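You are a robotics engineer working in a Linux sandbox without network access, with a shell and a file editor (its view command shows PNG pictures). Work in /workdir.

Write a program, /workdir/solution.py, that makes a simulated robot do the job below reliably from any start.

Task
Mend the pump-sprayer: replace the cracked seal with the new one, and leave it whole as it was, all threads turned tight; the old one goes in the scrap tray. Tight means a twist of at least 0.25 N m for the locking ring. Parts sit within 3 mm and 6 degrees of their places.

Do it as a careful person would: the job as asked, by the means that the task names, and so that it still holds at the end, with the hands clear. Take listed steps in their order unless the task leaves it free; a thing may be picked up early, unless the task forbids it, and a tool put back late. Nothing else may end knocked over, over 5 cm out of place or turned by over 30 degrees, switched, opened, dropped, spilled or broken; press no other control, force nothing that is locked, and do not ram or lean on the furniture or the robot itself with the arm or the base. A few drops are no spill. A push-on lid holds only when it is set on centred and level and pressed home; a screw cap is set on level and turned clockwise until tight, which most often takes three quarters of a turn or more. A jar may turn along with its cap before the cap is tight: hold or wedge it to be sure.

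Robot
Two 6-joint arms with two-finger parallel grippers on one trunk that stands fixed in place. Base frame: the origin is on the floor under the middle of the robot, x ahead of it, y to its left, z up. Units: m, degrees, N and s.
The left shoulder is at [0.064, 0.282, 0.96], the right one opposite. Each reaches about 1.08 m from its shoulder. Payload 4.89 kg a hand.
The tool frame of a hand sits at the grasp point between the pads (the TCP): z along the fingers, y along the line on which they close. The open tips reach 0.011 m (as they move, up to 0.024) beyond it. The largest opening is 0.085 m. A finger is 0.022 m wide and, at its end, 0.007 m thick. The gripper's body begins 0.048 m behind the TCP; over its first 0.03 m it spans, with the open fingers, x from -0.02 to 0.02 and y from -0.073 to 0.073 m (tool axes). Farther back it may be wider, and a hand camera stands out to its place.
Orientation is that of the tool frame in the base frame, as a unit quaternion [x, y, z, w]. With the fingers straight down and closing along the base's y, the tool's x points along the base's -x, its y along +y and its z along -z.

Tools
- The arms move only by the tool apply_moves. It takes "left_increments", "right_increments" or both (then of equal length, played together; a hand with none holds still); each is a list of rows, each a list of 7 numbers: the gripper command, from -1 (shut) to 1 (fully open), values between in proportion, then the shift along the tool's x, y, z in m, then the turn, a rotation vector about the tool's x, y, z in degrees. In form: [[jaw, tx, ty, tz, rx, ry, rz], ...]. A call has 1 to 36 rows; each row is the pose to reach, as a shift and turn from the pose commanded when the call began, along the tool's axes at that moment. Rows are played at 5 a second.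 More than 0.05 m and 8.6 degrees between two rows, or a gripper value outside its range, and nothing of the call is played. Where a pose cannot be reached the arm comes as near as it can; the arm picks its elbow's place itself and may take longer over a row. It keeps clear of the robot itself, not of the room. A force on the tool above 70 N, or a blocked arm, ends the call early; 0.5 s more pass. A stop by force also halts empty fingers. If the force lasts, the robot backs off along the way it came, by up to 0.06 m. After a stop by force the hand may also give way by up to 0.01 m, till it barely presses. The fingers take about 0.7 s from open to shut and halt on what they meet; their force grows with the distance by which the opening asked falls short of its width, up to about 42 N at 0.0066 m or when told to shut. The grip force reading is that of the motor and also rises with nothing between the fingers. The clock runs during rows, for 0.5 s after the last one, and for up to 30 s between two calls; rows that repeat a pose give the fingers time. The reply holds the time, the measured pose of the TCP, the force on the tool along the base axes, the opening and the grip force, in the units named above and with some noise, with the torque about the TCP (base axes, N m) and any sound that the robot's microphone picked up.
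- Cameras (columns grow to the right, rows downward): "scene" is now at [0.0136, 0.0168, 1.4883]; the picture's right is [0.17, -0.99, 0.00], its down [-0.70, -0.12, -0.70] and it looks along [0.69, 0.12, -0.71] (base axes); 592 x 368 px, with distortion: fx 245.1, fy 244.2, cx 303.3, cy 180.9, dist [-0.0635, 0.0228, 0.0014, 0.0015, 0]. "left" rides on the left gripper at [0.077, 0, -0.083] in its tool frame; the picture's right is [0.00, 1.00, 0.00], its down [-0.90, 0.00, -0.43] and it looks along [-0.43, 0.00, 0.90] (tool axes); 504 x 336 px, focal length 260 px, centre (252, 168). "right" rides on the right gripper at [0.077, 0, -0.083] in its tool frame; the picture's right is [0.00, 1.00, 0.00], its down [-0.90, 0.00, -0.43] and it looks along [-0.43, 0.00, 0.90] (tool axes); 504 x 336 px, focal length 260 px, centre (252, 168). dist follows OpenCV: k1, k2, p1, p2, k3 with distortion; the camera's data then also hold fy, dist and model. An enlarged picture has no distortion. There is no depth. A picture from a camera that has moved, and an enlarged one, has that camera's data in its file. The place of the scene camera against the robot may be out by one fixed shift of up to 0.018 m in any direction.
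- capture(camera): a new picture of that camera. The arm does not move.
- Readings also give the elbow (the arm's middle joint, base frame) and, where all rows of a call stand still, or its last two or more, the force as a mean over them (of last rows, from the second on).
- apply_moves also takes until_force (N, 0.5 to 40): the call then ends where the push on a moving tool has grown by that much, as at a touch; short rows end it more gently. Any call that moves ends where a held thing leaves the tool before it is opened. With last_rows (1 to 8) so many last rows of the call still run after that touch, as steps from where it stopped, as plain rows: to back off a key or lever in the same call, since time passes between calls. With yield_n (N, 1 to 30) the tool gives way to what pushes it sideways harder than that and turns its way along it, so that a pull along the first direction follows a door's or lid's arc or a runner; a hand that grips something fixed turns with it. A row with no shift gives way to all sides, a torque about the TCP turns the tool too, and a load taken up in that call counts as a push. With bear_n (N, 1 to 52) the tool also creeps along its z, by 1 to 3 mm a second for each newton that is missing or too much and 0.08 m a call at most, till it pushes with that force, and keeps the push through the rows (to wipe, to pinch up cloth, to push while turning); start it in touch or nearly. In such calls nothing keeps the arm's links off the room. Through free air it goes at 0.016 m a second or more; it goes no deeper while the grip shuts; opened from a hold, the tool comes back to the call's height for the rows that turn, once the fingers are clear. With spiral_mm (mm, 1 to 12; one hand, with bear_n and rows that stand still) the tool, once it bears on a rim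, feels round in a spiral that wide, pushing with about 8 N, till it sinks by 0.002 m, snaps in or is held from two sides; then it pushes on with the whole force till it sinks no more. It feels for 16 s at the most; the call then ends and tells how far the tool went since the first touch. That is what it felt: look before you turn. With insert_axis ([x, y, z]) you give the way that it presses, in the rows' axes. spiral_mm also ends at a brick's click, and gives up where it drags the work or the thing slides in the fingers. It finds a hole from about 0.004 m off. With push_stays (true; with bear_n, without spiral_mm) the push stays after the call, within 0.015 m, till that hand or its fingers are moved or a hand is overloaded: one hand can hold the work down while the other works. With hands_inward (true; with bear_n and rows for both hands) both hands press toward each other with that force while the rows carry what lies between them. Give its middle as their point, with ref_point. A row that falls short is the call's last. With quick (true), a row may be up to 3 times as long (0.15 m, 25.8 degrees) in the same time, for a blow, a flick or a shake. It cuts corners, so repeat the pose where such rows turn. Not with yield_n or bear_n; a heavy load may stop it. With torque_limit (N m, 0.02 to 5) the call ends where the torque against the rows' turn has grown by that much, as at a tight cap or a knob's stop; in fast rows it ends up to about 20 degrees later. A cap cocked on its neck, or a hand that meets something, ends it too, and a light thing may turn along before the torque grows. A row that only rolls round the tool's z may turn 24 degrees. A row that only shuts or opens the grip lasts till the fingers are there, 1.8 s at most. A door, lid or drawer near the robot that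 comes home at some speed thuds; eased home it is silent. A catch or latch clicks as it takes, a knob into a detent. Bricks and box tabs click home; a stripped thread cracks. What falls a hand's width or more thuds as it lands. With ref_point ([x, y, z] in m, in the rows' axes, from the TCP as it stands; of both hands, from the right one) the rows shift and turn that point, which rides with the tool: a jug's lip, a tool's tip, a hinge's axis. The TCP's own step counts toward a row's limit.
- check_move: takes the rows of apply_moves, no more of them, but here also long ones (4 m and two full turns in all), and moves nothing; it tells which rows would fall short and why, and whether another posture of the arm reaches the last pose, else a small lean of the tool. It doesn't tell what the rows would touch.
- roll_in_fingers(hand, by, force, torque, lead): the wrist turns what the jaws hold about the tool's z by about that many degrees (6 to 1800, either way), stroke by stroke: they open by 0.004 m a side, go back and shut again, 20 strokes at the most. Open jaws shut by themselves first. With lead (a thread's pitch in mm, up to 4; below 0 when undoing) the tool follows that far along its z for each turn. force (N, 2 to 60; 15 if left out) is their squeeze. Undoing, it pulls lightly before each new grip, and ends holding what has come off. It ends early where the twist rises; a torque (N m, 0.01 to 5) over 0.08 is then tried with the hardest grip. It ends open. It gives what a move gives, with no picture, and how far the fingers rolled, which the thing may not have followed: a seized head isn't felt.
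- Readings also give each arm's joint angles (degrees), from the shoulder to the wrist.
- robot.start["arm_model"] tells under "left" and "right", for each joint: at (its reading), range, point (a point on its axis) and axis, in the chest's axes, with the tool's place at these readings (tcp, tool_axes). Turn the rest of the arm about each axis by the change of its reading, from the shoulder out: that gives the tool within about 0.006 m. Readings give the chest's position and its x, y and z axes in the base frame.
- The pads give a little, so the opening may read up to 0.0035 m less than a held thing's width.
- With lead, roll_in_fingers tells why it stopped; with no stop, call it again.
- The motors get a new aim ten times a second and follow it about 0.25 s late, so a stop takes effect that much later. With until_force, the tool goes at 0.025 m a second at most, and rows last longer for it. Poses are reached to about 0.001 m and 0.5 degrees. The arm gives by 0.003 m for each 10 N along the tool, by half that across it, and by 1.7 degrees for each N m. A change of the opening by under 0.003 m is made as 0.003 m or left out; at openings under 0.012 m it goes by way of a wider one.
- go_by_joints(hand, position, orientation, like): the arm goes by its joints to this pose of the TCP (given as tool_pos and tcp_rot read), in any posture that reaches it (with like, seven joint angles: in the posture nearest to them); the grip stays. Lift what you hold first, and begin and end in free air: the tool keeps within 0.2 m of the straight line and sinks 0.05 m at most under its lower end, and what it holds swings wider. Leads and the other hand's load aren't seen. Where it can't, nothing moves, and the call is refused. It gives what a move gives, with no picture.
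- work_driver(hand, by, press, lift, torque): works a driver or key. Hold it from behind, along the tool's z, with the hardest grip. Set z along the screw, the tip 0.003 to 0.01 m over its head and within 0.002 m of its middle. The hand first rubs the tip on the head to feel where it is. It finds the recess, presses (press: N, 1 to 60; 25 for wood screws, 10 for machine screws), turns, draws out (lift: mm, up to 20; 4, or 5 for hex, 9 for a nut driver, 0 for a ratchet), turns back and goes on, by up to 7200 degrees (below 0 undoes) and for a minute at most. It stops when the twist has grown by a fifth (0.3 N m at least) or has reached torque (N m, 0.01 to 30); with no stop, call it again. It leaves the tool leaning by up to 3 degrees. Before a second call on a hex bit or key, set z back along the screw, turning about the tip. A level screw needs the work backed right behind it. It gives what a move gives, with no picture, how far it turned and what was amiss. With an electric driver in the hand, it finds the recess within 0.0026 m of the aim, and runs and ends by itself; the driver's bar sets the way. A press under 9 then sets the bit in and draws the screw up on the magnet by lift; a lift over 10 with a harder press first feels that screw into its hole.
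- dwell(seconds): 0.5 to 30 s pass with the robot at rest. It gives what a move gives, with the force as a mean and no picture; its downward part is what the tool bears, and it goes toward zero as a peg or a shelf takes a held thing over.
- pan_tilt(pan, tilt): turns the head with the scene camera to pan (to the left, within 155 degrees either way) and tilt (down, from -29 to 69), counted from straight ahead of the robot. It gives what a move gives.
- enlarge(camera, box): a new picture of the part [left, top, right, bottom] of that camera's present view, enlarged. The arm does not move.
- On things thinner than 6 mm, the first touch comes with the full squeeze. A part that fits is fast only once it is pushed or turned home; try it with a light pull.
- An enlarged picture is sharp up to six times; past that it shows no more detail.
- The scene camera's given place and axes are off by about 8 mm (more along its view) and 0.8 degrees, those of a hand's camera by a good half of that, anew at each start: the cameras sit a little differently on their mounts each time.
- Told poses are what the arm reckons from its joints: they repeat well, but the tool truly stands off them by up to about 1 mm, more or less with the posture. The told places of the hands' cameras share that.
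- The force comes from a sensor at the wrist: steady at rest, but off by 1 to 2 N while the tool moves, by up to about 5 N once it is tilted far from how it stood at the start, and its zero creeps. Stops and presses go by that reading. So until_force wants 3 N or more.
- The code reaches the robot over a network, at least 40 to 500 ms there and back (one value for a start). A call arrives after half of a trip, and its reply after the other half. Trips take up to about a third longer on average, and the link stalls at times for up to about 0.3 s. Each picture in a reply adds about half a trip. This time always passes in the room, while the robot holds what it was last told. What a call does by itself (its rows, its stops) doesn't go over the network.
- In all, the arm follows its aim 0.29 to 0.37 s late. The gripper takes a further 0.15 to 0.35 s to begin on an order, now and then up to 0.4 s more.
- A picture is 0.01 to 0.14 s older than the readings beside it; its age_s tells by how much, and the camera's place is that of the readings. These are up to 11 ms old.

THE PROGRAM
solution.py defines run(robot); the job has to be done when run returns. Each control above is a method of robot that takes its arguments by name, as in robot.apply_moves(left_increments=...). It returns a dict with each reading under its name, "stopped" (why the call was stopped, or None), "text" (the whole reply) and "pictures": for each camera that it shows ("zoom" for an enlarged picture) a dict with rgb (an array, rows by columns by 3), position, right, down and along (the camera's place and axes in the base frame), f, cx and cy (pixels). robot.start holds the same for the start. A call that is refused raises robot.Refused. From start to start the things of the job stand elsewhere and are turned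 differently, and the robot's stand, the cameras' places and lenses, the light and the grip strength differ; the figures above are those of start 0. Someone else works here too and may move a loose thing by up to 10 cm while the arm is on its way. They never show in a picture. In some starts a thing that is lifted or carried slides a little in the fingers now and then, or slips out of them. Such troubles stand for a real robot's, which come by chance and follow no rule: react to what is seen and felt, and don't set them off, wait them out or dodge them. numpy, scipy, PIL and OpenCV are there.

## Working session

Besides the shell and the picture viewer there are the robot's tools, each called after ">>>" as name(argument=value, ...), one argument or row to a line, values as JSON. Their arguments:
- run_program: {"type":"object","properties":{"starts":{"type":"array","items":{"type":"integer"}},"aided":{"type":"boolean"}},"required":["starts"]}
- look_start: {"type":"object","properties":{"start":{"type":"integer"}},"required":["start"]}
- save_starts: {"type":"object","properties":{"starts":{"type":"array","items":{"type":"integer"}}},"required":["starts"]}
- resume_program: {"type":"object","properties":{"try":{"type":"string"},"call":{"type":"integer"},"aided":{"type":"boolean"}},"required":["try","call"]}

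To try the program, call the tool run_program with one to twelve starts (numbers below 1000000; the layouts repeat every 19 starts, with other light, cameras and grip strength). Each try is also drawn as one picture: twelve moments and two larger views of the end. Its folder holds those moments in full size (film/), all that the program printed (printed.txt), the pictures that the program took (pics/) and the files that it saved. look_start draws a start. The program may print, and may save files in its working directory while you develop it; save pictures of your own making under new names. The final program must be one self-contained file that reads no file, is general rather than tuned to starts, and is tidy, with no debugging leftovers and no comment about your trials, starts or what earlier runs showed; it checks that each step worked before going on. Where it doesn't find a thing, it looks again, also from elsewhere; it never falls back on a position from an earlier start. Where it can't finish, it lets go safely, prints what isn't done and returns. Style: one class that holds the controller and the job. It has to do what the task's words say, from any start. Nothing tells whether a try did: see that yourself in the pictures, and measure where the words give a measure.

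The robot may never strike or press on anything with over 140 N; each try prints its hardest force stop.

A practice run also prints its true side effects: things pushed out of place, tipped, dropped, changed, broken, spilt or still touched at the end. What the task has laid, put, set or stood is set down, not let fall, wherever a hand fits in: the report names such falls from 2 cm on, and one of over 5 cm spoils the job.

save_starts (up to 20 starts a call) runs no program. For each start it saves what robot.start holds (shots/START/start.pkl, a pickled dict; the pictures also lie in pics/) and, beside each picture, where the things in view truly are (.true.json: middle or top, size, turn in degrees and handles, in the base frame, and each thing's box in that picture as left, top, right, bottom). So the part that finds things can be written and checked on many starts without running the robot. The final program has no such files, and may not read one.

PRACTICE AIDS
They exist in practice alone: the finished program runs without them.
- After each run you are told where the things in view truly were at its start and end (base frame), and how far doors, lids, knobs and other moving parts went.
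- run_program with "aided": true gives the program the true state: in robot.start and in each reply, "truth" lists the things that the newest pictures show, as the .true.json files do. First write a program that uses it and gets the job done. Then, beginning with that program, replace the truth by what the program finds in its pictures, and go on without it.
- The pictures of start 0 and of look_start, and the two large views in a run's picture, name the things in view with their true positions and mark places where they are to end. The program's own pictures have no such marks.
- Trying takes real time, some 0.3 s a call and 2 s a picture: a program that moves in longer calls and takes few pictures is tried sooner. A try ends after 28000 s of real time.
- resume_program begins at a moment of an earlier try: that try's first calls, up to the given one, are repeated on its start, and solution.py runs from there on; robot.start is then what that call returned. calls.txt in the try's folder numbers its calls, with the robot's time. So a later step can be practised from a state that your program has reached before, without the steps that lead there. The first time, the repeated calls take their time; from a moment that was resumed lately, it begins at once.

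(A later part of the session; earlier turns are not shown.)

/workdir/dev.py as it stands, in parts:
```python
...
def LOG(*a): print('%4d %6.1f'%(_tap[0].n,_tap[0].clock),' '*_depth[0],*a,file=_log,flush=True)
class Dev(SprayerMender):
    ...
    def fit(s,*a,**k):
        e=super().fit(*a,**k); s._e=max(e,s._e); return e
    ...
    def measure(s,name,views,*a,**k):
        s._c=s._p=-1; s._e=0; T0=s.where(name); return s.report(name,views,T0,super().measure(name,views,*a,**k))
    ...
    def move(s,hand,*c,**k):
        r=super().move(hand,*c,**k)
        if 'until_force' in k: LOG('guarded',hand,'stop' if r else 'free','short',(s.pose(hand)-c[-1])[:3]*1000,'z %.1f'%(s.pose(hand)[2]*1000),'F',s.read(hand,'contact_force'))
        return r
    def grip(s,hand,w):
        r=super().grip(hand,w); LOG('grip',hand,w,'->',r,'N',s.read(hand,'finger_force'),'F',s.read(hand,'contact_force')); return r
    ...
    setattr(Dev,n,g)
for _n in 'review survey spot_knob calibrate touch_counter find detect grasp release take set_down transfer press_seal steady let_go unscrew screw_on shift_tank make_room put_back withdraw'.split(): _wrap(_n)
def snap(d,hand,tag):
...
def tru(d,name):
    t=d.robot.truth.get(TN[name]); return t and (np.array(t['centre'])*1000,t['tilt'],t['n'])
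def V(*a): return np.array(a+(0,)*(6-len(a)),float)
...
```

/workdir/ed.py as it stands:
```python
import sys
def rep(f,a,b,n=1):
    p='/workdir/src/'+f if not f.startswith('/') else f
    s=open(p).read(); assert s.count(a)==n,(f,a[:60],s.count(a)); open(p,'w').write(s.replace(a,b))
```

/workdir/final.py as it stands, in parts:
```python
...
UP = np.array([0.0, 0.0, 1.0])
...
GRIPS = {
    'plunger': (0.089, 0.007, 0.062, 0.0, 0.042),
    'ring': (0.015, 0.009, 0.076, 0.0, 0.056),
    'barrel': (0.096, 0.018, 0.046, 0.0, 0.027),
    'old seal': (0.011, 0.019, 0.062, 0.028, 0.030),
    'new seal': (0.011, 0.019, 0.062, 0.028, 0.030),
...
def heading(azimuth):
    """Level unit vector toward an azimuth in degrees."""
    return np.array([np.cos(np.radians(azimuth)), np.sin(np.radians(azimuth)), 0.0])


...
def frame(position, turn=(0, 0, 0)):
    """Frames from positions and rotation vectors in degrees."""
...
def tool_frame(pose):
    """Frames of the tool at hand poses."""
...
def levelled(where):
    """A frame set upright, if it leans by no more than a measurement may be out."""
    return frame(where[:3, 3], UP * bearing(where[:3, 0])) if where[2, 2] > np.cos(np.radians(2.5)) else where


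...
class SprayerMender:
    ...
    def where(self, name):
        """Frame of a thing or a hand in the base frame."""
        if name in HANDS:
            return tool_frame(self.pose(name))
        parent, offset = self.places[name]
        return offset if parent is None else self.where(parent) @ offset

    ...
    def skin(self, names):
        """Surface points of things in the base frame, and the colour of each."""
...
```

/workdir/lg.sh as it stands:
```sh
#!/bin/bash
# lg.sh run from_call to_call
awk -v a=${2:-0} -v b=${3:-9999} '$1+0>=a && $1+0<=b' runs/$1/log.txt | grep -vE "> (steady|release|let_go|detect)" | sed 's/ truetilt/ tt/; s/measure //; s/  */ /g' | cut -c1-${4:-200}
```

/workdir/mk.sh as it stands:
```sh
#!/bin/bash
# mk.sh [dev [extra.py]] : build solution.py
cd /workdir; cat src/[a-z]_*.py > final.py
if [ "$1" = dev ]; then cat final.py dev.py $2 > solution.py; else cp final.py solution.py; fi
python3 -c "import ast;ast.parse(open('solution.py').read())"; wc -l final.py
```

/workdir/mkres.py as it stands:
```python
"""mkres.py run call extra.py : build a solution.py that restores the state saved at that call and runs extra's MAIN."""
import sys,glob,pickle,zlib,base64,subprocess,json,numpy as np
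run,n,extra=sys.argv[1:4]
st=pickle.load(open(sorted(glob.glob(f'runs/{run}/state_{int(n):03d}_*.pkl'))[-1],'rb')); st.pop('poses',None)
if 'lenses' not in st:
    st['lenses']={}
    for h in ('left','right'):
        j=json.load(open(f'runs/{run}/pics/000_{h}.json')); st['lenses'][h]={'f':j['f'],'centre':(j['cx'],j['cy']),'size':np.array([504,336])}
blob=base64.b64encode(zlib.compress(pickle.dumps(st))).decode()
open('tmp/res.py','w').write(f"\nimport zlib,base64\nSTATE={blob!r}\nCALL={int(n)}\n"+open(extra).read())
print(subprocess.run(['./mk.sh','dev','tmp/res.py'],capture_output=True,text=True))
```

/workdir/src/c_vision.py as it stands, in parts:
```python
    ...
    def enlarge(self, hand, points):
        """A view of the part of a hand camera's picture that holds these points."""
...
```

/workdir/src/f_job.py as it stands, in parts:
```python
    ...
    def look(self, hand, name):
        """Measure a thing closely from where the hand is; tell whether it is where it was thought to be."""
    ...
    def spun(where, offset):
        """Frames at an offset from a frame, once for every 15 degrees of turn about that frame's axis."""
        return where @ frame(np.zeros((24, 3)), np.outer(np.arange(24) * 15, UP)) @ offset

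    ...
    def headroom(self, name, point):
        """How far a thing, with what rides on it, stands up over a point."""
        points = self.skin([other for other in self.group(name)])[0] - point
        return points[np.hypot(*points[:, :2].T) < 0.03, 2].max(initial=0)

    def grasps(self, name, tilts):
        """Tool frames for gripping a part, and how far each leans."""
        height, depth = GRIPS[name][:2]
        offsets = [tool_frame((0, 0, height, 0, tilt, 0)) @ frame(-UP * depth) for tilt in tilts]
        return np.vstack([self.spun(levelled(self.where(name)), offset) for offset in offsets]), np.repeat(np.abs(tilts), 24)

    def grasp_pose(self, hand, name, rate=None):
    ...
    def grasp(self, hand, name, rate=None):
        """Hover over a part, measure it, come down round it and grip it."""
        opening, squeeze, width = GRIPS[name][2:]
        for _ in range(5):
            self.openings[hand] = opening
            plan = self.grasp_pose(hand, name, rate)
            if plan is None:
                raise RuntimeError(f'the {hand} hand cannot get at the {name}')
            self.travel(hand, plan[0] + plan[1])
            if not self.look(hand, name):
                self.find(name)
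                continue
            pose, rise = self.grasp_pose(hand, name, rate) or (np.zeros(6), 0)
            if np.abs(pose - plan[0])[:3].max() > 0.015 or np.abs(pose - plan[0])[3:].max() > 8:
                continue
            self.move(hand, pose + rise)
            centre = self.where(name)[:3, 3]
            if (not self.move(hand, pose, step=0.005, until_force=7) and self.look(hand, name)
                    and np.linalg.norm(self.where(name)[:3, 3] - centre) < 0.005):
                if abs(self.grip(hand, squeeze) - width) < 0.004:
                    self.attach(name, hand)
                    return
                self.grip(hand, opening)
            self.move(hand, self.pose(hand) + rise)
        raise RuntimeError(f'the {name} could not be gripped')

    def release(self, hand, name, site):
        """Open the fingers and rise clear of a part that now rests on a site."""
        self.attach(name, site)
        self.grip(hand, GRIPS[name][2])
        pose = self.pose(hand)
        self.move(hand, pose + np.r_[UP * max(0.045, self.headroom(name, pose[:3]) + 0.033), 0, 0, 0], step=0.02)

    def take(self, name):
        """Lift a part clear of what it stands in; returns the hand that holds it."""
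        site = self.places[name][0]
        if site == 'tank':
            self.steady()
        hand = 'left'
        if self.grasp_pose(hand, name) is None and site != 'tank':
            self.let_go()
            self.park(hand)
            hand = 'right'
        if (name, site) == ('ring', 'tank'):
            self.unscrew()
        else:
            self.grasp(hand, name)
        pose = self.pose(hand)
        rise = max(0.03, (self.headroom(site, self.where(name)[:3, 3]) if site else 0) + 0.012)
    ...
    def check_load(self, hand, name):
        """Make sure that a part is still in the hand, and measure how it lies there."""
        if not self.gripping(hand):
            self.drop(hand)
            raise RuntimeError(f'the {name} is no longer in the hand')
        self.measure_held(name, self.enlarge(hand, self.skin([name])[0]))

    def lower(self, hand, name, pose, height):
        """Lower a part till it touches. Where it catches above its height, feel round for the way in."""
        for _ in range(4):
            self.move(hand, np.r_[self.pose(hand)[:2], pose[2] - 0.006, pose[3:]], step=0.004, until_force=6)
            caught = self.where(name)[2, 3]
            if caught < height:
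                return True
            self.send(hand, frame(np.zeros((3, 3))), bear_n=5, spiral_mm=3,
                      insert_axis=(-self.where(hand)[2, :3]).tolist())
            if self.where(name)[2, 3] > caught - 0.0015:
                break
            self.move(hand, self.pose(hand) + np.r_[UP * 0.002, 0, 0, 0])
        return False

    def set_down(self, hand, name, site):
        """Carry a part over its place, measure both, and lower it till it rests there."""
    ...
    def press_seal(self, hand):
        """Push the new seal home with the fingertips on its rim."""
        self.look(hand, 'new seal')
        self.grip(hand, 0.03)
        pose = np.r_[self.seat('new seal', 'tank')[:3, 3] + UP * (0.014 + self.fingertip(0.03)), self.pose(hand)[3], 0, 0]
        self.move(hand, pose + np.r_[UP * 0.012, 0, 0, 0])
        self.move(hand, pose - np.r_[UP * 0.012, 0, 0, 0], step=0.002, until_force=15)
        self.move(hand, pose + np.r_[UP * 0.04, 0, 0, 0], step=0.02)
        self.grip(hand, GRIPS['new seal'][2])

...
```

```bash
cd /workdir; ./lg.sh 035_start209 100 400 190 | grep -v "tank on"
```

```text
 112 335.0 > grasp left barrel
 112 335.0 travel left [ 671.8 65. 1142.1 179.7 0. 0. ]
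 114 340.3 guarded left free short [-0.2 0.1 -0.2] z 1141.9 F [ 0.1 -0.1 0.4]
 115 340.3 barrel on tank: ok e0.88 c1.00 at [670.9 65. 984.5] lean 0.2 moved [-0.3 0.1 0.9] err [-0.2 -1. 0.5] tt 0 rel [-0.1 -0.3 74.9] 
 117 345.4 guarded left free short [ 0.2 -0.2 -0.4] z 1098.1 F [ 0.3 -0.7 0.2]
 118 345.4 barrel on tank: ok e0.96 c0.98 at [671.2 64.5 984. ] lean 0.4 moved [ 0.1 -0.4 0.1] err [-0. -1.2 -0. ] tt 0 rel [ 0.3 -0.3 74.9] 
 119 347.9 grip left 0.0 -> 0.026 N 41.2 F [-0.1 -0.5 0.5]
 120 347.9 old seal on tank: FAIL e0.00 c-1.00 at [ 672.1 64.6 1053.9] lean 0.0 moved [0. 0. 0.] err [ 1.1 -1.4 -0.1] tt 0 rel [ 0. 0. 144.] 
 120 347.9 barrel on left: ok e0.87 c0.95 at [674.9 64.5 984.5] lean 2.4 moved [3.7 0. 0.5] err [ 1.7 -0.2 0.4] tt 0 rel [ -3.8 -1.2 113.6] w 26.0 N 41.2
 120 347.9 z0 seal minus barrel in tool [-0.13, -0.23, -0.01] true (array([ 671., 66., 1061.]), 0, 120) (array([ 671., 65., 1036.]), 0, 120)
 120 347.9 ===== 0 0
 122 351.9 old seal on tank: ok e0.94 c0.90 at [ 671.1 64.8 1053.3] lean 0.1 moved [-0.9 -0.4 -0. ] err [ 0.1 -1.2 -0.7] tt 0 rel [ 0.1 -1. 144. ] 
 122 351.9 barrel on left: ok e0.93 c1.00 at [ 671.2 64.9 1030.1] lean 0.7 moved [-3.6 -0.1 0.7] err [-0.5 -1. 1.1] tt 0 rel [ -0.2 -1.3 112.9] w 26.0 N 40.6
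 122 351.9 z45 seal minus barrel in tool [-0.19, -0.1, -0.0] true (array([ 671., 66., 1061.]), 0, 122) (array([ 671., 66., 1081.]), 0, 122)
 124 356.2 old seal on tank: ok e0.93 c0.90 at [ 671.2 64.8 1053.4] lean 0.1 moved [-0. 0.1 0. ] err [ 0.2 -1.2 -0.6] tt 0 rel [ 0. -0.9 144. ] 
 124 356.2 barrel on left: ok e0.92 c1.00 at [ 669.8 65.3 1081.1] lean 0.1 moved [-1.3 0.4 0.1] err [-1.2 -0.7 1.1] tt 0 rel [ 1.1 -0.9 112.8] w 26.0 N 40.8
 124 356.2 z96 seal minus barrel in tool [-1.38, -0.45, -0.0] true (array([ 671., 66., 1061.]), 0, 124) (array([ 671., 66., 1132.]), 0, 124)
 125 361.7 guarded left free short [ 0.3 -0.1 0.4] z 1118.5 F [-0.3 -0.4 0.3]
 126 364.1 guarded left free short [ 0.4 -0.2 0.5] z 1098.6 F [ 0.3 -0.1 0.1]
 126 364.1 ===== 0 -0.001
 128 367.6 old seal on tank: ok e0.95 c0.98 at [ 671.6 64.9 1053. ] lean 0.1 moved [-0. -0.1 -0. ] err [ 0.6 -0.1 -1. ] tt 0 rel [ 0.1 -1. 143.9] 
 128 367.6 barrel on left: ok e0.86 c0.91 at [ 671.1 64.4 1030.3] lean 0.9 moved [1.2 0.3 0.5] err [-0.7 0.2 2.3] tt 0 rel [ -0.1 -0.6 112.4] w 26.0 N 41.1
 128 367.6 z45 seal minus barrel in tool [-0.87, 0.59, -0.01] true (array([ 671., 65., 1061.]), 0, 128) (array([ 671., 64., 1080.]), 0, 128)
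 130 371.9 old seal on tank: ok e0.95 c0.88 at [ 671.6 64.2 1053.1] lean 0.2 moved [ 0.1 -0.2 -0.2] err [ 0.6 -0.8 -0.9] tt 0 rel [ 0.3 -0.9 143.8] 
 130 371.9 barrel on left: ok e0.94 c1.00 at [ 669.7 63.8 1079.9] lean 0.1 moved [-0.9 -0.1 -1.6] err [-1.2 -0.3 0.9] tt 0 rel [ 0.9 -0.8 114. ] w 26.0 N 40.7
 130 371.9 z96 seal minus barrel in tool [-1.87, 0.42, 0.01] true (array([ 671., 65., 1061.]), 0, 130) (array([ 671., 64., 1131.]), 0, 130)
 131 377.5 guarded left free short [ 0.2 -0.1 0.2] z 1118.3 F [-0.2 -0.7 0.2]
 132 379.8 guarded left free short [0.5 0.4 0.2] z 1098.3 F [-0.1 -0.9 0.3]
 132 379.8 ===== 0 0.001
 134 383.3 old seal on tank: ok e0.91 c1.00 at [ 671.4 64.6 1052.8] lean 0.1 moved [ 0. -0.1 -0.1] err [ 0.4 -0.4 -1.2] tt 0 rel [ 0.4 -0.9 143.7] 
 134 383.3 barrel on left: ok e0.92 c1.00 at [ 671.5 65.9 1029.7] lean 1.1 moved [ 1.5 -0.4 0.9] err [-0.4 -0.5 1.7] tt 1 rel [ -0.7 -1.1 113.1] w 26.0 N 40.7
 134 383.3 z45 seal minus barrel in tool [-0.37, -1.12, -0.01] true (array([ 671., 65., 1061.]), 0, 134) (array([ 671., 66., 1080.]), 1, 134)
 136 387.7 old seal on tank: FAIL e0.32 c-1.00 at [ 671.4 64.6 1052.8] lean 0.1 moved [0. 0. 0.] err [ 0.4 -0.4 -36.2] tt 0 rel [ 0.4 -0.9 143.7] 
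 136 387.7 barrel on left: ok e0.82 c0.96 at [ 678.2 64.5 1086.3] lean 6.2 moved [ 6.9 -0.8 5.2] err [ 1.6 -0.9 5.9] tt 0 rel [ -7.6 -1.8 107.8] w 26.0 N 41.0
 136 387.7 z96 seal minus barrel in tool [10.22, 0.42, 1.11] true (array([ 671., 65., 1096.]), 0, 136) (array([ 671., 66., 1132.]), 0, 136)
 137 393.4 guarded left free short [0.2 0.2 0.4] z 1118.5 F [-0.4 -0.1 0.2]
 138 395.7 guarded left free short [0.2 0.1 0.3] z 1098.4 F [ 0.1 -0.6 2.2]
 138 395.7 ===== 0 0.002
 140 399.3 old seal on tank: ok e0.91 c0.96 at [ 671.1 64.9 1053.2] lean 0.1 moved [-0.1 0. 0.1] err [ 0.1 -0.1 -0.8] tt 0 rel [ 0.4 -1. 143.8] 
 140 399.3 barrel on left: ok e0.81 c0.94 at [ 672.4 65.8 1034.5] lean 2.8 moved [-6.2 0.8 -0.2] err [-1.1 -0.7 6.4] tt 0 rel [ -1.4 -1. 108. ] w 26.0 N 40.6
 140 399.3 z45 seal minus barrel in tool [0.44, -1.09, 0.0] true (array([ 671., 65., 1061.]), 0, 140) (array([ 671., 67., 1080.]), 0, 140)
 142 403.6 old seal on tank: FAIL e0.36 c-1.00 at [ 671.1 64.9 1053.2] lean 0.1 moved [0. 0. 0.] err [ 0.1 -2.1 -34.8] tt 1 rel [ 0.4 -1. 143.8] 
 142 403.6 barrel on left: ok e0.83 c0.94 at [ 671.8 67.1 1085.1] lean 2.3 moved [-0.5 -0.1 -0.5] err [-1.3 0.1 6.1] tt 1 rel [ -0.9 -1.1 108.5] w 26.0 N 41.3
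 142 403.6 z96 seal minus barrel in tool [2.07, -2.21, 0.05] true (array([ 671., 67., 1095.]), 1, 142) (array([ 671., 67., 1131.]), 1, 142)
 143 409.0 guarded left free short [0.2 0.2 0.6] z 1118.7 F [-0.5 -0.5 0. ]
 144 411.3 guarded left free short [0.4 0.3 0.3] z 1098.4 F [ 0.1 -0.3 0. ]
 144 411.3 ===== 0 0.003
 146 414.9 old seal on tank: ok e0.93 c0.93 at [ 671.4 66.3 1053.2] lean 0.1 moved [0.4 1.4 0. ] err [ 0.4 -0.7 -0.8] tt 0 rel [ -0.8 -0.2 143.8] 
 146 414.9 barrel on left: ok e0.83 c0.94 at [ 671.5 67.1 1033.6] lean 2.1 moved [ 0.1 -0. -0.3] err [-1.2 -0.2 5.6] tt 0 rel [ -1. -1.1 108.8] w 26.0 N 40.9
 146 414.9 z45 seal minus barrel in tool [-0.57, -1.06, -0.04] true (array([ 671., 67., 1061.]), 0, 146) (array([ 671., 68., 1080.]), 0, 146)
 148 419.2 old seal on tank: FAIL e0.16 c-1.00 at [ 671.4 66.3 1053.2] lean 0.1 moved [0. 0. 0.] err [ 0.4 0.3 -51.8] tt 0 rel [ -0.8 -0.2 143.8] 
 148 419.2 barrel on left: ok e0.89 c1.00 at [ 692.3 66.7 1093.3] lean 15.1 moved [20.8 -0.3 7.8] err [ 7.7 -0.9 11.5] tt 0 rel [-21.8 -1.2 100.8] w 26.0 N 40.8
 148 419.2 z96 seal minus barrel in tool [29.45, -0.34, 8.06] true (array([ 671., 66., 1112.]), 0, 148) (array([ 671., 68., 1132.]), 0, 148)
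 149 423.8 guarded left stop short [-0.5 0.2 23.1] z 1141.2 F [-0.2 -2.3 1.1]
 150 425.0 guarded left stop short [-0.1 2.7 42.7] z 1140.8 F [ 1.2 -0.6 -0.7]
 150 425.0 ===== 0.002 0
 152 426.5 old seal on tank: ok e0.81 c0.84 at [ 671.8 66.2 1052.7] lean 0.1 moved [ 0.1 0.2 -0.2] err [-0.2 -0.8 -1.3] tt 0 rel [ -1. -0.1 143.6] 
 152 426.5 barrel on left: ok e0.86 c1.00 at [ 690.1 65.7 1041.9] lean 13.1 moved [-4.1 0.1 -0.5] err [ 5.3 -0.5 11.6] tt 1 rel [-17.6 -1.2 101.3] w 26.0 N 40.3
 152 426.5 z45 seal minus barrel in tool [14.97, 0.35, 3.52] true (array([ 672., 67., 1061.]), 0, 152) (array([ 673., 66., 1081.]), 1, 152)
 154 430.9 old seal on tank: ok e0.60 c0.66 at [ 671.9 65. 1053.4] lean 0.1 moved [-0. -0.1 0.1] err [-0. -1. -0.6] tt 0 rel [ -0.9 -0.2 143.7] 
 154 430.9 barrel on left: ok e0.79 c0.95 at [ 675.8 64.9 1088. ] lean 4.4 moved [-15.3 0.9 -4.2] err [-2.2 -0.1 8.8] tt 0 rel [ -2.3 -0.4 105.5] w 26.0 N 40.0
 154 430.9 z96 seal minus barrel in tool [6.54, -0.01, 0.52] true (array([ 672., 66., 1061.]), 0, 154) (array([ 674., 65., 1131.]), 0, 154)
 155 433.6 guarded left stop short [ 0.2 0.2 58.6] z 1176.7 F [ 0.1 -0.2 0.1]
 156 438.7 guarded left free short [ 0.9 -0.3 0.4] z 1098.5 F [ 0. -0.2 0.6]
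 156 438.7 ===== -0.002 0
 158 442.2 old seal on tank: FAIL e0.05 c-1.00 at [ 671.9 65. 1053.4] lean 0.1 moved [0. 0. 0.] err [ 2. 0. -42.6] tt 0 rel [ -0.9 -0.2 143.7] 
 158 442.2 barrel on left: ok e0.81 c0.83 at [ 676.5 64.5 1035. ] lean 6.5 moved [ 5.6 -0.3 -2. ] err [ 1.6 -0.5 6.6] tt 0 rel [ -8. -0.7 107.5] w 26.0 N 40.8
 158 442.2 z45 seal minus barrel in tool [2.41, 0.48, 0.28] true (array([ 670., 65., 1103.]), 0, 158) (array([ 669., 65., 1080.]), 0, 158)
 160 446.5 old seal on tank: FAIL e0.00 c-1.00 at [ 671.9 65. 1053.4] lean 0.1 moved [0. 0. 0.] err [ 2. 0. -93.6] tt 1 rel [ -0.9 -0.2 143.7] 
 160 446.5 barrel on left: ok e0.81 c0.89 at [ 666.9 64.9 1082.4] lean 0.3 moved [-9.5 0.4 -3.9] err [-2.3 -0.2 2.4] tt 0 rel [ 1.5 -0.4 111.4] w 26.0 N 41.0
 160 446.5 z96 seal minus barrel in tool [-4.9, 0.09, -0.03] true (array([ 670., 65., 1154.]), 1, 160) (array([ 669., 65., 1132.]), 0, 160)
 161 450.6 guarded left stop short [ 0.5 0.1 27.3] z 1145.4 F [ 0.7 -0.3 0.4]
 162 451.8 guarded left stop short [-1.6 -0.1 46.9] z 1145.0 F [ 0.2 -0.2 0.1]
 162 451.8 END cpu 9 mem 135
```

```bash
cd /workdir; grep -h -B1 "> release" runs/034_*/log.txt runs/031_*/log.txt runs/027_*/log.txt | grep -v '^--' | paste - - | grep guarded | python3 -c "
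import sys,re,collections
d=collections.defaultdict(list)
for l in sys.stdin:
    a,b=l.split('\t'); k=' '.join(b.split()[5:]); z=float(re.findall(r'-?\d+\.?\d*',a.split('short')[1])[2]); d[k].append(('F' if 'free' in a else '')+'%.1f'%z)
for k,v in d.items(): print(k,' '.join(v))
"
```

```text
tank None 9.6 9.8 9.2 9.8 8.0 10.5 10.2 8.6 11.1 8.9 10.8 9.0 9.1 9.0 9.4 6.9 9.8 8.3 8.3 7.7 7.4 8.3 8.6 5.4 7.5 4.9 7.8 9.3 9.6 7.7 8.2 8.4 4.8
plunger block 5.8 6.2 5.6 6.2 6.9 6.6 6.0 6.3 6.4 6.4 7.0 6.8 6.0 6.2 5.3 5.7 7.0 5.6
ring None 6.1 5.7 5.3 6.2 6.3 6.6 5.6 6.2 6.3 6.4 5.6 5.1 6.7 6.6 4.6 6.7 6.7 6.7
barrel block 7.4 5.7 5.6 6.1 6.8 6.8 5.3 6.1 6.3 7.2 6.5 5.9 8.4 6.9 5.1 5.9 6.2 6.1
old seal tray 6.3 4.2 7.3 5.8 4.2 6.7 3.7 7.0 5.8 7.9 6.9 5.7 5.3 4.8
new seal tank 6.2 4.6 5.6 8.6 F0.1 4.6 5.2 5.8 4.9 4.6 7.7 6.5 6.2 5.0 7.1
barrel tank 4.9 7.1 6.0 8.7 8.2 5.5 5.1 6.5 5.7 7.9 6.3 5.0 5.9 5.4
ring tank 13.4 13.1 13.5 13.8 14.0 13.4 13.3 14.3 12.4 14.0 13.7 13.1 13.8 13.9
plunger tank 6.9 5.9 6.3 6.1 F0.4 6.5 5.1 6.4 5.9 5.5 6.1 6.1 F0.2 5.1 6.2 5.5
```

```bash
cd /workdir; for f in runs/034_*/log.txt runs/031_*/log.txt runs/027_*/log.txt; do if grep -B1 "> release left plunger tank" $f | grep -q "left free"; then echo $f; grep -B6 -A4 "> release left plunger tank" $f | grep -B6 -A4 "left free" | sed 's/  */ /g' | cut -c1-200; fi; done
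```

```text
runs/034_start224/log.txt
 56 196.0 guarded left free short [-0.4 0.3 0.6] z 1118.1 F [-0.2 0.2 0.5]
 57 196.0 measure tank on None: ok e0.75 c0.93 at [653.8 68.2 911. ] lean 0.0 moved [ 0. -0.2 -0.3] err [-0.4 0.9 1. ] truetilt 0 yawerr 0.9 
 57 196.0 measure plunger on tank: ok e0.92 c1.00 at [ 653.5 68.1 1021.3] lean 0.4 moved [-0. -0.3 0.1] err [-0.6 0.4 1.3] truetilt 0 rel [ 0.2 -0.2 110.3] 
 58 199.0 grip left 0.0 -> 0.0415 N 22.3 F [ 0.3 -0.4 3.2]
 59 202.5 guarded left stop short [ 0.1 -0.1 -36.4] z 1161.7 F [0. 0.3 0.5]
 60 206.0 guarded left free short [0.1 0.6 0.4] z 1118.8 F [-0.4 -0.5 3.2]
 60 206.0 > release left plunger tank
 61 208.2 grip left 0.062 -> 0.062 N 0.1 F [-0.4 0. 0.7]
 62 210.1 RAISE take RuntimeError('the plunger sticks')
 62 210.1 > review
runs/027_start2/log.txt
 57 199.3 guarded left free short [0.4 0.8 0.3] z 1116.6 F [-0.5 -0.1 0.3]
 58 199.3 measure tank on None: ok e0.70 c0.88 at [670.9 51.7 909.4] lean 0.0 moved [ 0.3 0.2 -0.8] err [ 1.8 0.3 -0.6] truetilt 0 yawerr 0.1 
 58 199.3 measure plunger on tank: ok e0.94 c1.00 at [ 670.9 51.9 1019.2] lean 0.2 moved [ 0.2 -0.1 -0.3] err [ 1.8 0.7 -0.8] truetilt 0 rel [ -0.2 0. 109.8] 
 59 202.8 grip left 0.0 -> 0.041 N 43.8 F [-0.7 -1.3 1.5]
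 60 206.2 guarded left stop short [ 0.1 -0.1 -41.7] z 1155.4 F [-0.7 0. -2.6]
 61 209.5 guarded left free short [0.6 0.3 0.2] z 1117.1 F [ 0. -0.1 -0.1]
 61 209.5 > release left plunger tank
 62 211.7 grip left 0.062 -> 0.0627 N 0.0 F [0. 0.1 0.5]
 63 213.6 RAISE take RuntimeError('the plunger sticks')
 63 213.6 > review
```

```bash
cd /workdir; cat > tmp/p.py <<'EOF'
from ed import rep
rep('f_job.py','''        pose = self.pose(hand)
        rise = max(0.03, (self.headroom(site, self.where(name)[:3, 3]) if site else 0) + 0.012)
        if self.move(hand, pose + np.r_[UP * rise, 0, 0, 0], step=0.004, until_force=10):
            self.move(hand, pose, step=0.004, until_force=6)
            self.release(hand, name, site)
            raise RuntimeError(f'the {name} sticks')
        self.check_load(hand, name)
        if (name, site) == ('barrel', 'tank') and not self.seal_stays(hand):
            self.set_down(hand, name, site)
            raise RuntimeError('the seal clings to the barrel')
        return hand

    def seal_stays(self, hand):
        """Look past the barrel, just lifted out, and tell whether the seal has stayed on the neck."""
        pose = self.pose(hand)
        self.move(hand, pose - np.r_[heading(pose[3]) * 0.025, 0, 0, 0], step=0.01)
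        return all(self.look(hand, seal) for seal in ('old seal', 'new seal') if self.places[seal][0] == 'tank')
''','''        pose, foot = self.pose(hand), self.where(name)[:3, 3]
        rise = max(0.03, (self.headroom(site, foot) if site else 0) + 0.012)
        if not (self.draw_barrel(rise) if (name, site) == ('barrel', 'tank') else self.lift(hand, UP * rise)):
            self.lower(hand, name, pose, foot[2] + 0.004)
            self.release(hand, name, site)
            raise RuntimeError(f'the {name} does not come free')
        self.check_load(hand, name)
        return hand

    def lift(self, hand, shift):
        """Raise a part slowly; returns whether nothing held it back."""
        return not self.move(hand, self.pose(hand) + np.r_[shift, 0, 0, 0], step=0.004, until_force=10)

    def draw_barrel(self, rise):
        """Draw the barrel out through the very middle of the seal, which comes up with it if the two
        rub. Returns whether it came out alone."""
        seal = next(name for name in ('old seal', 'new seal') if self.places[name][0] == 'tank')
        if not self.lift('left', UP * 0.04):
            return False
        view = self.enlarge('left', self.skin([seal, 'barrel'])[0])
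        if not self.measure(seal, [view], (0.002, 0.002, 0.001, 1, 1, 0)):
            return False
        self.fit('barrel', [view], (0, 0.001, 0, 0.5, 0, 0), self.where('left'))
        aside = (self.where(seal) - self.where('barrel'))[:3, 3] * (1, 1, 0)
        self.lift('left', aside.clip(-0.002, 0.002))
        if not self.lift('left', UP * (rise - 0.04)):
            return False
        return self.measure(seal, [self.enlarge('left', self.skin([seal])[0])], (0.002, 0.002, 0.001, 1, 1, 0))
''')
rep('f_job.py','''            self.move(hand, np.r_[self.pose(hand)[:2], pose[2] - 0.006, pose[3:]], step=0.004, until_force=6)
            caught = self.where(name)[2, 3]
            if caught < height:
                return True
''','''            touched = self.move(hand, np.r_[self.pose(hand)[:2], pose[2] - 0.007, pose[3:]], step=0.004, until_force=6)
            caught = self.where(name)[2, 3]
            if caught < height:
                return touched
''')
rep('f_job.py','''"""Lower a part till it touches. Where it catches above its height, feel round for the way in."""''',
'''"""Lower a part and tell whether it comes to rest at its height. Where it catches above that,
        feel round for the way in."""''')
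rep('f_job.py','''        self.look(hand, 'new seal')
        self.grip(hand, 0.03)
''','''        if not self.look(hand, 'new seal'):
            raise RuntimeError('the new seal is not on the neck')
        self.grip(hand, 0.03)
''')
rep('/workdir/dev.py',"press_seal steady","draw_barrel press_seal steady")
rep('/workdir/dev.py',"    def grip(s,hand,w):","    def lift(s,hand,shift):\n        LOG('lift',np.round(shift*1000,2).tolist()); return super().lift(hand,shift)\n    def grip(s,hand,w):")
EOF
PYTHONPATH=. python3 tmp/p.py; grep -h -A3 "> press_seal" runs/034_*/log.txt runs/031_*/log.txt runs/027_*/log.txt | grep "new seal on" | sed 's/  */ /g' | cut -c1-170
cat > tmp/x7.py <<'EOF'
def MAIN(d):
    h='left'
    for dy,dx in ((0,0),(.0015,0),(-.0015,0),(.002,0),(0,.0012),(0,-.0012)):
        LOG('=====',dx,dy)
        g=d.grip
        def grip(hand,w):
            r=g(hand,w)
            if w==0 and hand==h: d.move(h,d.pose(h)+V(dx,dy,0))
            return r
        d.grip=grip
        try:
            d.take('barrel'); LOG('TOOK',tru(d,'old seal'),tru(d,'barrel'))
            d.set_down(h,'barrel','tank')
        except RuntimeError as e: LOG('ERR',e)
        del d.grip
EOF
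python3 mkres.py 034_start209 111 tmp/x7.py
```

```text
 175 482.7 measure new seal on tank: ok e0.96 c0.95 at [ 576.3 -10.5 1054. ] lean 1.3 moved [ 0.1 0.3 -0.8] err [-0.6 0.5 -0.1] truetilt 0 rel [ 0.2 0.8 140.6] 
 171 518.5 measure new seal on tank: ok e0.91 c1.00 at [ 656. 66.2 1052. ] lean 1.2 moved [ 0.2 0.6 -0.6] err [ 0.1 1.3 -2. ] truetilt 0 rel [ -0.8 0.8 142.1] 
 169 488.0 measure new seal on tank: ok e0.93 c0.98 at [ 699.1 94.4 1053. ] lean 1.2 moved [ 0.2 -0. -0.8] err [-0.8 -0.5 -1. ] truetilt 0 rel [ 0.6 0.4 141.3] 
 184 508.2 measure new seal on tank: ok e0.98 c1.00 at [ 565.1 -85.5 1053. ] lean 1.3 moved [ 0.5 0.6 -3.8] err [-0.8 -0.4 -1. ] truetilt 0 rel [ 0.1 1. 139.8] 
 193 545.8 measure new seal on tank: FAIL e0.00 c-1.00 at [ 657.2 66.9 1048.7] lean 0.4 moved [0. 0. 0.] err [-71.8 11.8 138.7] truetilt 0 rel [ 0.2 0.3 137.1] 
 244 696.8 measure new seal on tank: ok e0.98 c1.00 at [ 618. -6.3 1053.3] lean 1.1 moved [-0.2 0.2 -1.5] err [-1.1 0.8 -0.7] truetilt 0 rel [ 0.2 -0.4 141. ] 
 176 496.3 measure new seal on tank: ok e0.90 c1.00 at [ 641.5 -10.7 1051.6] lean 1.0 moved [ 0.3 0.8 -0.5] err [ 1.5 -0.8 -2.4] truetilt 0 rel [ -0.7 0.7 142.3] 
 174 472.9 measure new seal on tank: ok e0.96 c0.99 at [ 596. 139.5 1052.6] lean 1.1 moved [-0.3 0.1 -0.7] err [ 0.2 0.5 -1.4] truetilt 0 rel [ 0.5 0.2 141. ] 
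 164 492.6 measure new seal on tank: ok e0.98 c1.00 at [ 362.5 -2.9 1053. ] lean 0.8 moved [-0.5 -0.4 -1. ] err [-0.6 0. -1. ] truetilt 0 rel [ 0.2 -1.3 142.8] 
 169 461.3 measure new seal on tank: ok e0.96 c0.97 at [ 638.9 -11.2 1052.9] lean 1.5 moved [ 0. -0.2 -0.3] err [ 1. -1. -1.1] truetilt 0 rel [ 0.1 0.1 141.9] 
 179 472.1 measure new seal on tank: ok e0.99 c0.99 at [ 639.4 -11.5 1053.7] lean 1.1 moved [ 0.1 -0.6 -0.7] err [-0.5 -0.5 -0.3] truetilt 0 rel [ 0.4 0.2 144.6] 
 171 479.8 measure new seal on tank: ok e0.91 c1.00 at [ 672.8 34.4 1053.7] lean 1.1 moved [ 0.2 0.6 -0.7] err [ 0.9 -0.5 -0.3] truetilt 0 rel [ -0.7 1. 143.8] 
 197 566.7 measure new seal on tank: ok e0.87 c0.95 at [ 670.4 52.9 1054.3] lean 1.7 moved [-0.1 0.1 -1.2] err [0.6 1.1 0.3] truetilt 0 rel [ -0.4 0.6 144.1] 
 181 529.0 measure new seal on tank: ok e0.92 c0.98 at [ 611.6 80.2 1053.5] lean 1.1 moved [ 0.1 -0.1 -0.1] err [ 0.6 1.3 -0.5] truetilt 0 rel [ -0.3 0.5 142. ] 
 185 465.3 measure new seal on tank: ok e0.94 c0.99 at [ 641.1 5.8 1054.3] lean 1.5 moved [ 0.6 1.1 -1. ] err [-0.9 -1.1 0.3] truetilt 0 rel [ -0.7 0.6 144.7] 
CompletedProcess(args=['./mk.sh', 'dev', 'tmp/res.py'], returncode=0, stdout='1462 final.py\n', stderr='')
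```

>>> resume_program(
  try="034_start209",
  call=111,
  aided=true,
)

```text
start 209: the program ran to its end; ended at 537 s after 109 calls; force stops 0; side effects: ps tank is still touched; picture: runs/036_start209/film.png
truly, at the start (base frame, m): pump sprayer tank middle [0.627, 0.055, 0.985], turned -60.0 degrees; new seal middle [0.535, 0.038, 0.917], turned 116.0 degrees; pump barrel middle [0.625, 0.058, 1.036], turned -60.0 degrees; pump plunger middle [0.625, 0.058, 1.069], turned -60.0 degrees; locking ring middle [0.625, 0.058, 1.061], turned -60.0 degrees; scrap top [0.411, 0.131, 0.914], turned -67.0 degrees; parts block middle [0.497, 0.257, 0.935], turned -45.0 degrees; scrap tray middle [0.411, 0.131, 0.922], turned -67.0 degrees; leaflet middle [0.766, 0.321, 1.043], turned -41.0 degrees
truly, at the end (base frame, m): pump sprayer tank middle [0.672, 0.061, 0.985], turned -76.0 degrees; new seal middle [0.535, 0.038, 0.917], turned 116.0 degrees; pump barrel middle [0.673, 0.065, 1.036], turned -76.0 degrees; pump plunger middle [0.478, 0.236, 0.964], turned -78.0 degrees; locking ring middle [0.594, -0.055, 0.925], turned -90.0 degrees; cracked seal middle [0.672, 0.065, 1.061], turned -75.0 degrees; scrap top [0.411, 0.131, 0.914], turned -67.0 degrees; leaflet middle [0.766, 0.321, 1.043], turned -41.0 degrees; parts block middle [0.497, 0.257, 0.935], turned -45.0 degrees; scrap tray middle [0.411, 0.131, 0.922], turned -67.0 degrees
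```

```bash
cd /workdir; ./lg.sh 036_start209 100 400 170 | grep -E "=====|lift|TOOK|ERR|old seal|FAIL|!!|barrel on left"
```

```text
 112 335.0 ===== 0 0
 120 349.3 lift [0.0, 0.0, 40.0]
 122 352.7 old seal on tank: ok e0.92 c0.97 at [ 671.1 65.1 1053.5] lean 0.1 moved [-0.1 0.1 0.1] err [ 0.1 -0.9 -0.5] tt 0 rel [ -0.1 -0.1 144.1] 
 122 352.7 lift [0.03, -0.85, 0.0]
 123 354.3 lift [0.0, 0.0, 55.47]
 125 358.3 old seal on tank: ok e0.96 c0.92 at [ 671.3 65.1 1053.4] lean 0.1 moved [ 0.2 0. -0.1] err [ 0.3 -0.9 -0.6] tt 0 rel [ -0.1 0.1 144.1] 
 126 358.3 barrel on left: ok e0.97 c1.00 at [ 670.2 65.3 1078.8] lean 0.3 moved [-0.7 0.7 -0.4] err [-0.6 -0.7 -0.2] tt 0 rel [ -1.1 -0.6 114.6] w 26.0 N 40.9
 126 358.3 TOOK (array([ 671., 66., 1061.]), 0, 126) (array([ 671., 66., 1131.]), 0, 126)
 129 360.2 barrel on left: ok e0.95 c1.00 at [ 695.8 65.2 1080.3] lean 0.0 moved [-0.1 0.1 0.6] err [-1.2 0.1 0.3] tt 0 rel [ -1. -0.4 114. ] w 26.0 N 40.3
 133 372.0 ===== 0 0.0015
 140 382.8 lift [0.0, 0.0, 40.0]
 142 386.1 old seal on tank: ok e0.97 c0.93 at [ 671.4 65.4 1053.4] lean 0.1 moved [0.4 0.1 0. ] err [-0.6 -0.6 -0.6] tt 0 rel [ -0.1 0.6 144.1] 
 142 386.1 lift [0.22, -0.74, 0.0]
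 143 387.8 lift [0.0, 0.0, 55.61]
 145 391.7 old seal on tank: ok e0.95 c0.95 at [ 671.9 65.4 1053.3] lean 0.1 moved [ 0.5 -0. -0.1] err [-0.1 -0.6 -0.7] tt 0 rel [ 0.1 1.1 144. ] 
 146 391.7 barrel on left: ok e0.97 c1.00 at [ 671.1 65.5 1079.1] lean 0.3 moved [-0.3 0.2 -0.3] err [-0.7 -0.6 0.1] tt 0 rel [ -0.9 0.5 115.1] w 26.0 N 40.8
 146 391.7 TOOK (array([ 672., 66., 1061.]), 0, 146) (array([ 672., 66., 1131.]), 0, 146)
 149 393.6 barrel on left: ok e0.96 c1.00 at [ 695.9 65.3 1079.7] lean 0.1 moved [-0.2 -0.1 0.5] err [-1.3 -0.7 0.7] tt 0 rel [ -0.8 0.4 114.5] w 26.0 N 40.8
 153 405.5 ===== 0 -0.0015
 160 416.1 lift [0.0, 0.0, 40.0]
 162 419.4 old seal on tank: FAIL e0.04 c-1.00 at [ 672.1 65. 1053.8] lean 0.1 moved [0. 0. 0.] err [ 0.1 1. -39.2] tt 0 rel [ 0.1 1.1 144. ] 
 165 426.5 ERR the barrel does not come free
 165 426.5 ===== 0 0.002
 172 437.0 lift [0.0, 0.0, 40.0]
 174 440.4 old seal on tank: FAIL e0.12 c-1.00 at [ 674. 62.9 1052.9] lean 0.1 moved [0. 0. 0.] err [ 2. -2.1 -41.1] tt 0 rel [ 0.1 1.1 144. ] 
 177 447.4 ERR the barrel does not come free
 177 447.4 ===== 0.0012 0
 184 457.6 lift [0.0, 0.0, 40.0]
 186 461.0 old seal on tank: ok e0.94 c0.93 at [ 672. 64.6 1055.2] lean 0.0 moved [-0.3 -0.1 -0.2] err [-1. -0.4 1.2] tt 0 rel [ 0.1 0.7 143.8] 
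 186 461.0 lift [-0.1, -0.49, 0.0]
 187 462.6 lift [0.0, 0.0, 57.56]
 189 466.7 old seal on tank: ok e0.89 c0.85 at [ 671.2 64.5 1055. ] lean 0.1 moved [-0.8 -0.1 -0.2] err [-0.8 -0.5 1. ] tt 0 rel [ 0. -0.1 143.6] 
 190 466.7 barrel on left: ok e0.95 c1.00 at [ 672.4 64.3 1081.2] lean 0.3 moved [ 0.7 0.1 -0.2] err [-0.4 0. -0.8] tt 0 rel [ 0.1 0.6 115.7] w 26.0 N 41.1
 190 466.7 TOOK (array([ 672., 65., 1061.]), 0, 190) (array([ 673., 64., 1134.]), 0, 190)
 193 468.7 barrel on left: ok e0.94 c1.00 at [ 695.5 64.3 1081.9] lean 0.1 moved [-0.3 -0.3 1. ] err [-1.4 -0.9 0.9] tt 0 rel [ 0.4 0.3 114.6] w 26.0 N 40.9
 196 497.2 !! apply_moves ['the left tool went since the first touch: [-0.001, -0.0014, 0.0]']
 200 503.6 ===== -0.0012 0
 207 514.4 lift [0.0, 0.0, 40.0]
 209 517.7 old seal on tank: ok e0.99 c0.93 at [ 671.4 63.5 1053.2] lean 0.2 moved [ 0.8 -1.1 -0.1] err [ 0.5 -0.5 -0.8] tt 0 rel [ 1.3 0.5 143.5] 
 209 517.7 lift [0.15, 0.29, 0.0]
 210 519.4 lift [0.0, 0.0, 55.4]
 212 523.3 old seal on tank: ok e0.96 c0.94 at [ 671.6 63.5 1053. ] lean 0.1 moved [ 0.2 0. -0.1] err [ 0.7 -0.5 -1. ] tt 0 rel [ 1.3 0.7 143.4] 
 213 523.3 barrel on left: ok e0.95 c1.00 at [ 670.1 63.3 1078.8] lean 0.5 moved [-1.5 -0.1 0.3] err [-0.6 0. -0.2] tt 0 rel [ -0.9 1.2 115.2] w 26.0 N 41.0
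 213 523.3 TOOK (array([ 671., 64., 1061.]), 0, 213) (array([ 671., 63., 1131.]), 0, 213)
 216 525.3 barrel on left: ok e0.92 c1.00 at [ 695. 64.6 1081.4] lean 0.4 moved [-1. 0.1 1.7] err [-1.2 -0.7 1.4] tt 0 rel [ 0.1 1.3 113.5] w 26.0 N 40.6
```

```bash
cd /workdir; cat > tmp/p.py <<'EOF'
from ed import rep
rep('f_job.py','''    def grasps(self, name, tilts):
        """Tool frames for gripping a part, and how far each leans."""
        height, depth = GRIPS[name][:2]
        offsets = [tool_frame((0, 0, height, 0, tilt, 0)) @ frame(-UP * depth) for tilt in tilts]
        return np.vstack([self.spun(levelled(self.where(name)), offset) for offset in offsets]), np.repeat(np.abs(tilts), 24)
''','''    def waist(self, name):
        """Frame of a part at the height where it is gripped."""
        return levelled(self.where(name) @ frame(UP * GRIPS[name][0]))

    def grasps(self, name, tilts):
        """Tool frames for gripping a part, and how far each leans."""
        offsets = [tool_frame((0, 0, 0, 0, tilt, 0)) @ frame(-UP * GRIPS[name][1]) for tilt in tilts]
        return np.vstack([self.spun(self.waist(name), offset) for offset in offsets]), np.repeat(np.abs(tilts), 24)
''')
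rep('f_job.py','''            centre = self.where(name)[:3, 3]
            if (not self.move(hand, pose, step=0.005, until_force=7) and self.look(hand, name)
                    and np.linalg.norm(self.where(name)[:3, 3] - centre) < 0.005):
                if abs(self.grip(hand, squeeze) - width) < 0.004:
''','''            centre = self.waist(name)[:3, 3]
            if (not self.move(hand, pose, step=0.005, until_force=7) and self.look(hand, name)
                    and np.linalg.norm(aside := self.waist(name)[:3, 3] - centre) < 0.005):
                self.move(hand, pose + np.r_[aside[:2], 0, 0, 0, 0])
                if abs(self.grip(hand, squeeze) - width) < 0.004:
''')
EOF
PYTHONPATH=. python3 tmp/p.py; ./mk.sh dev
```

```text
1466 final.py
```

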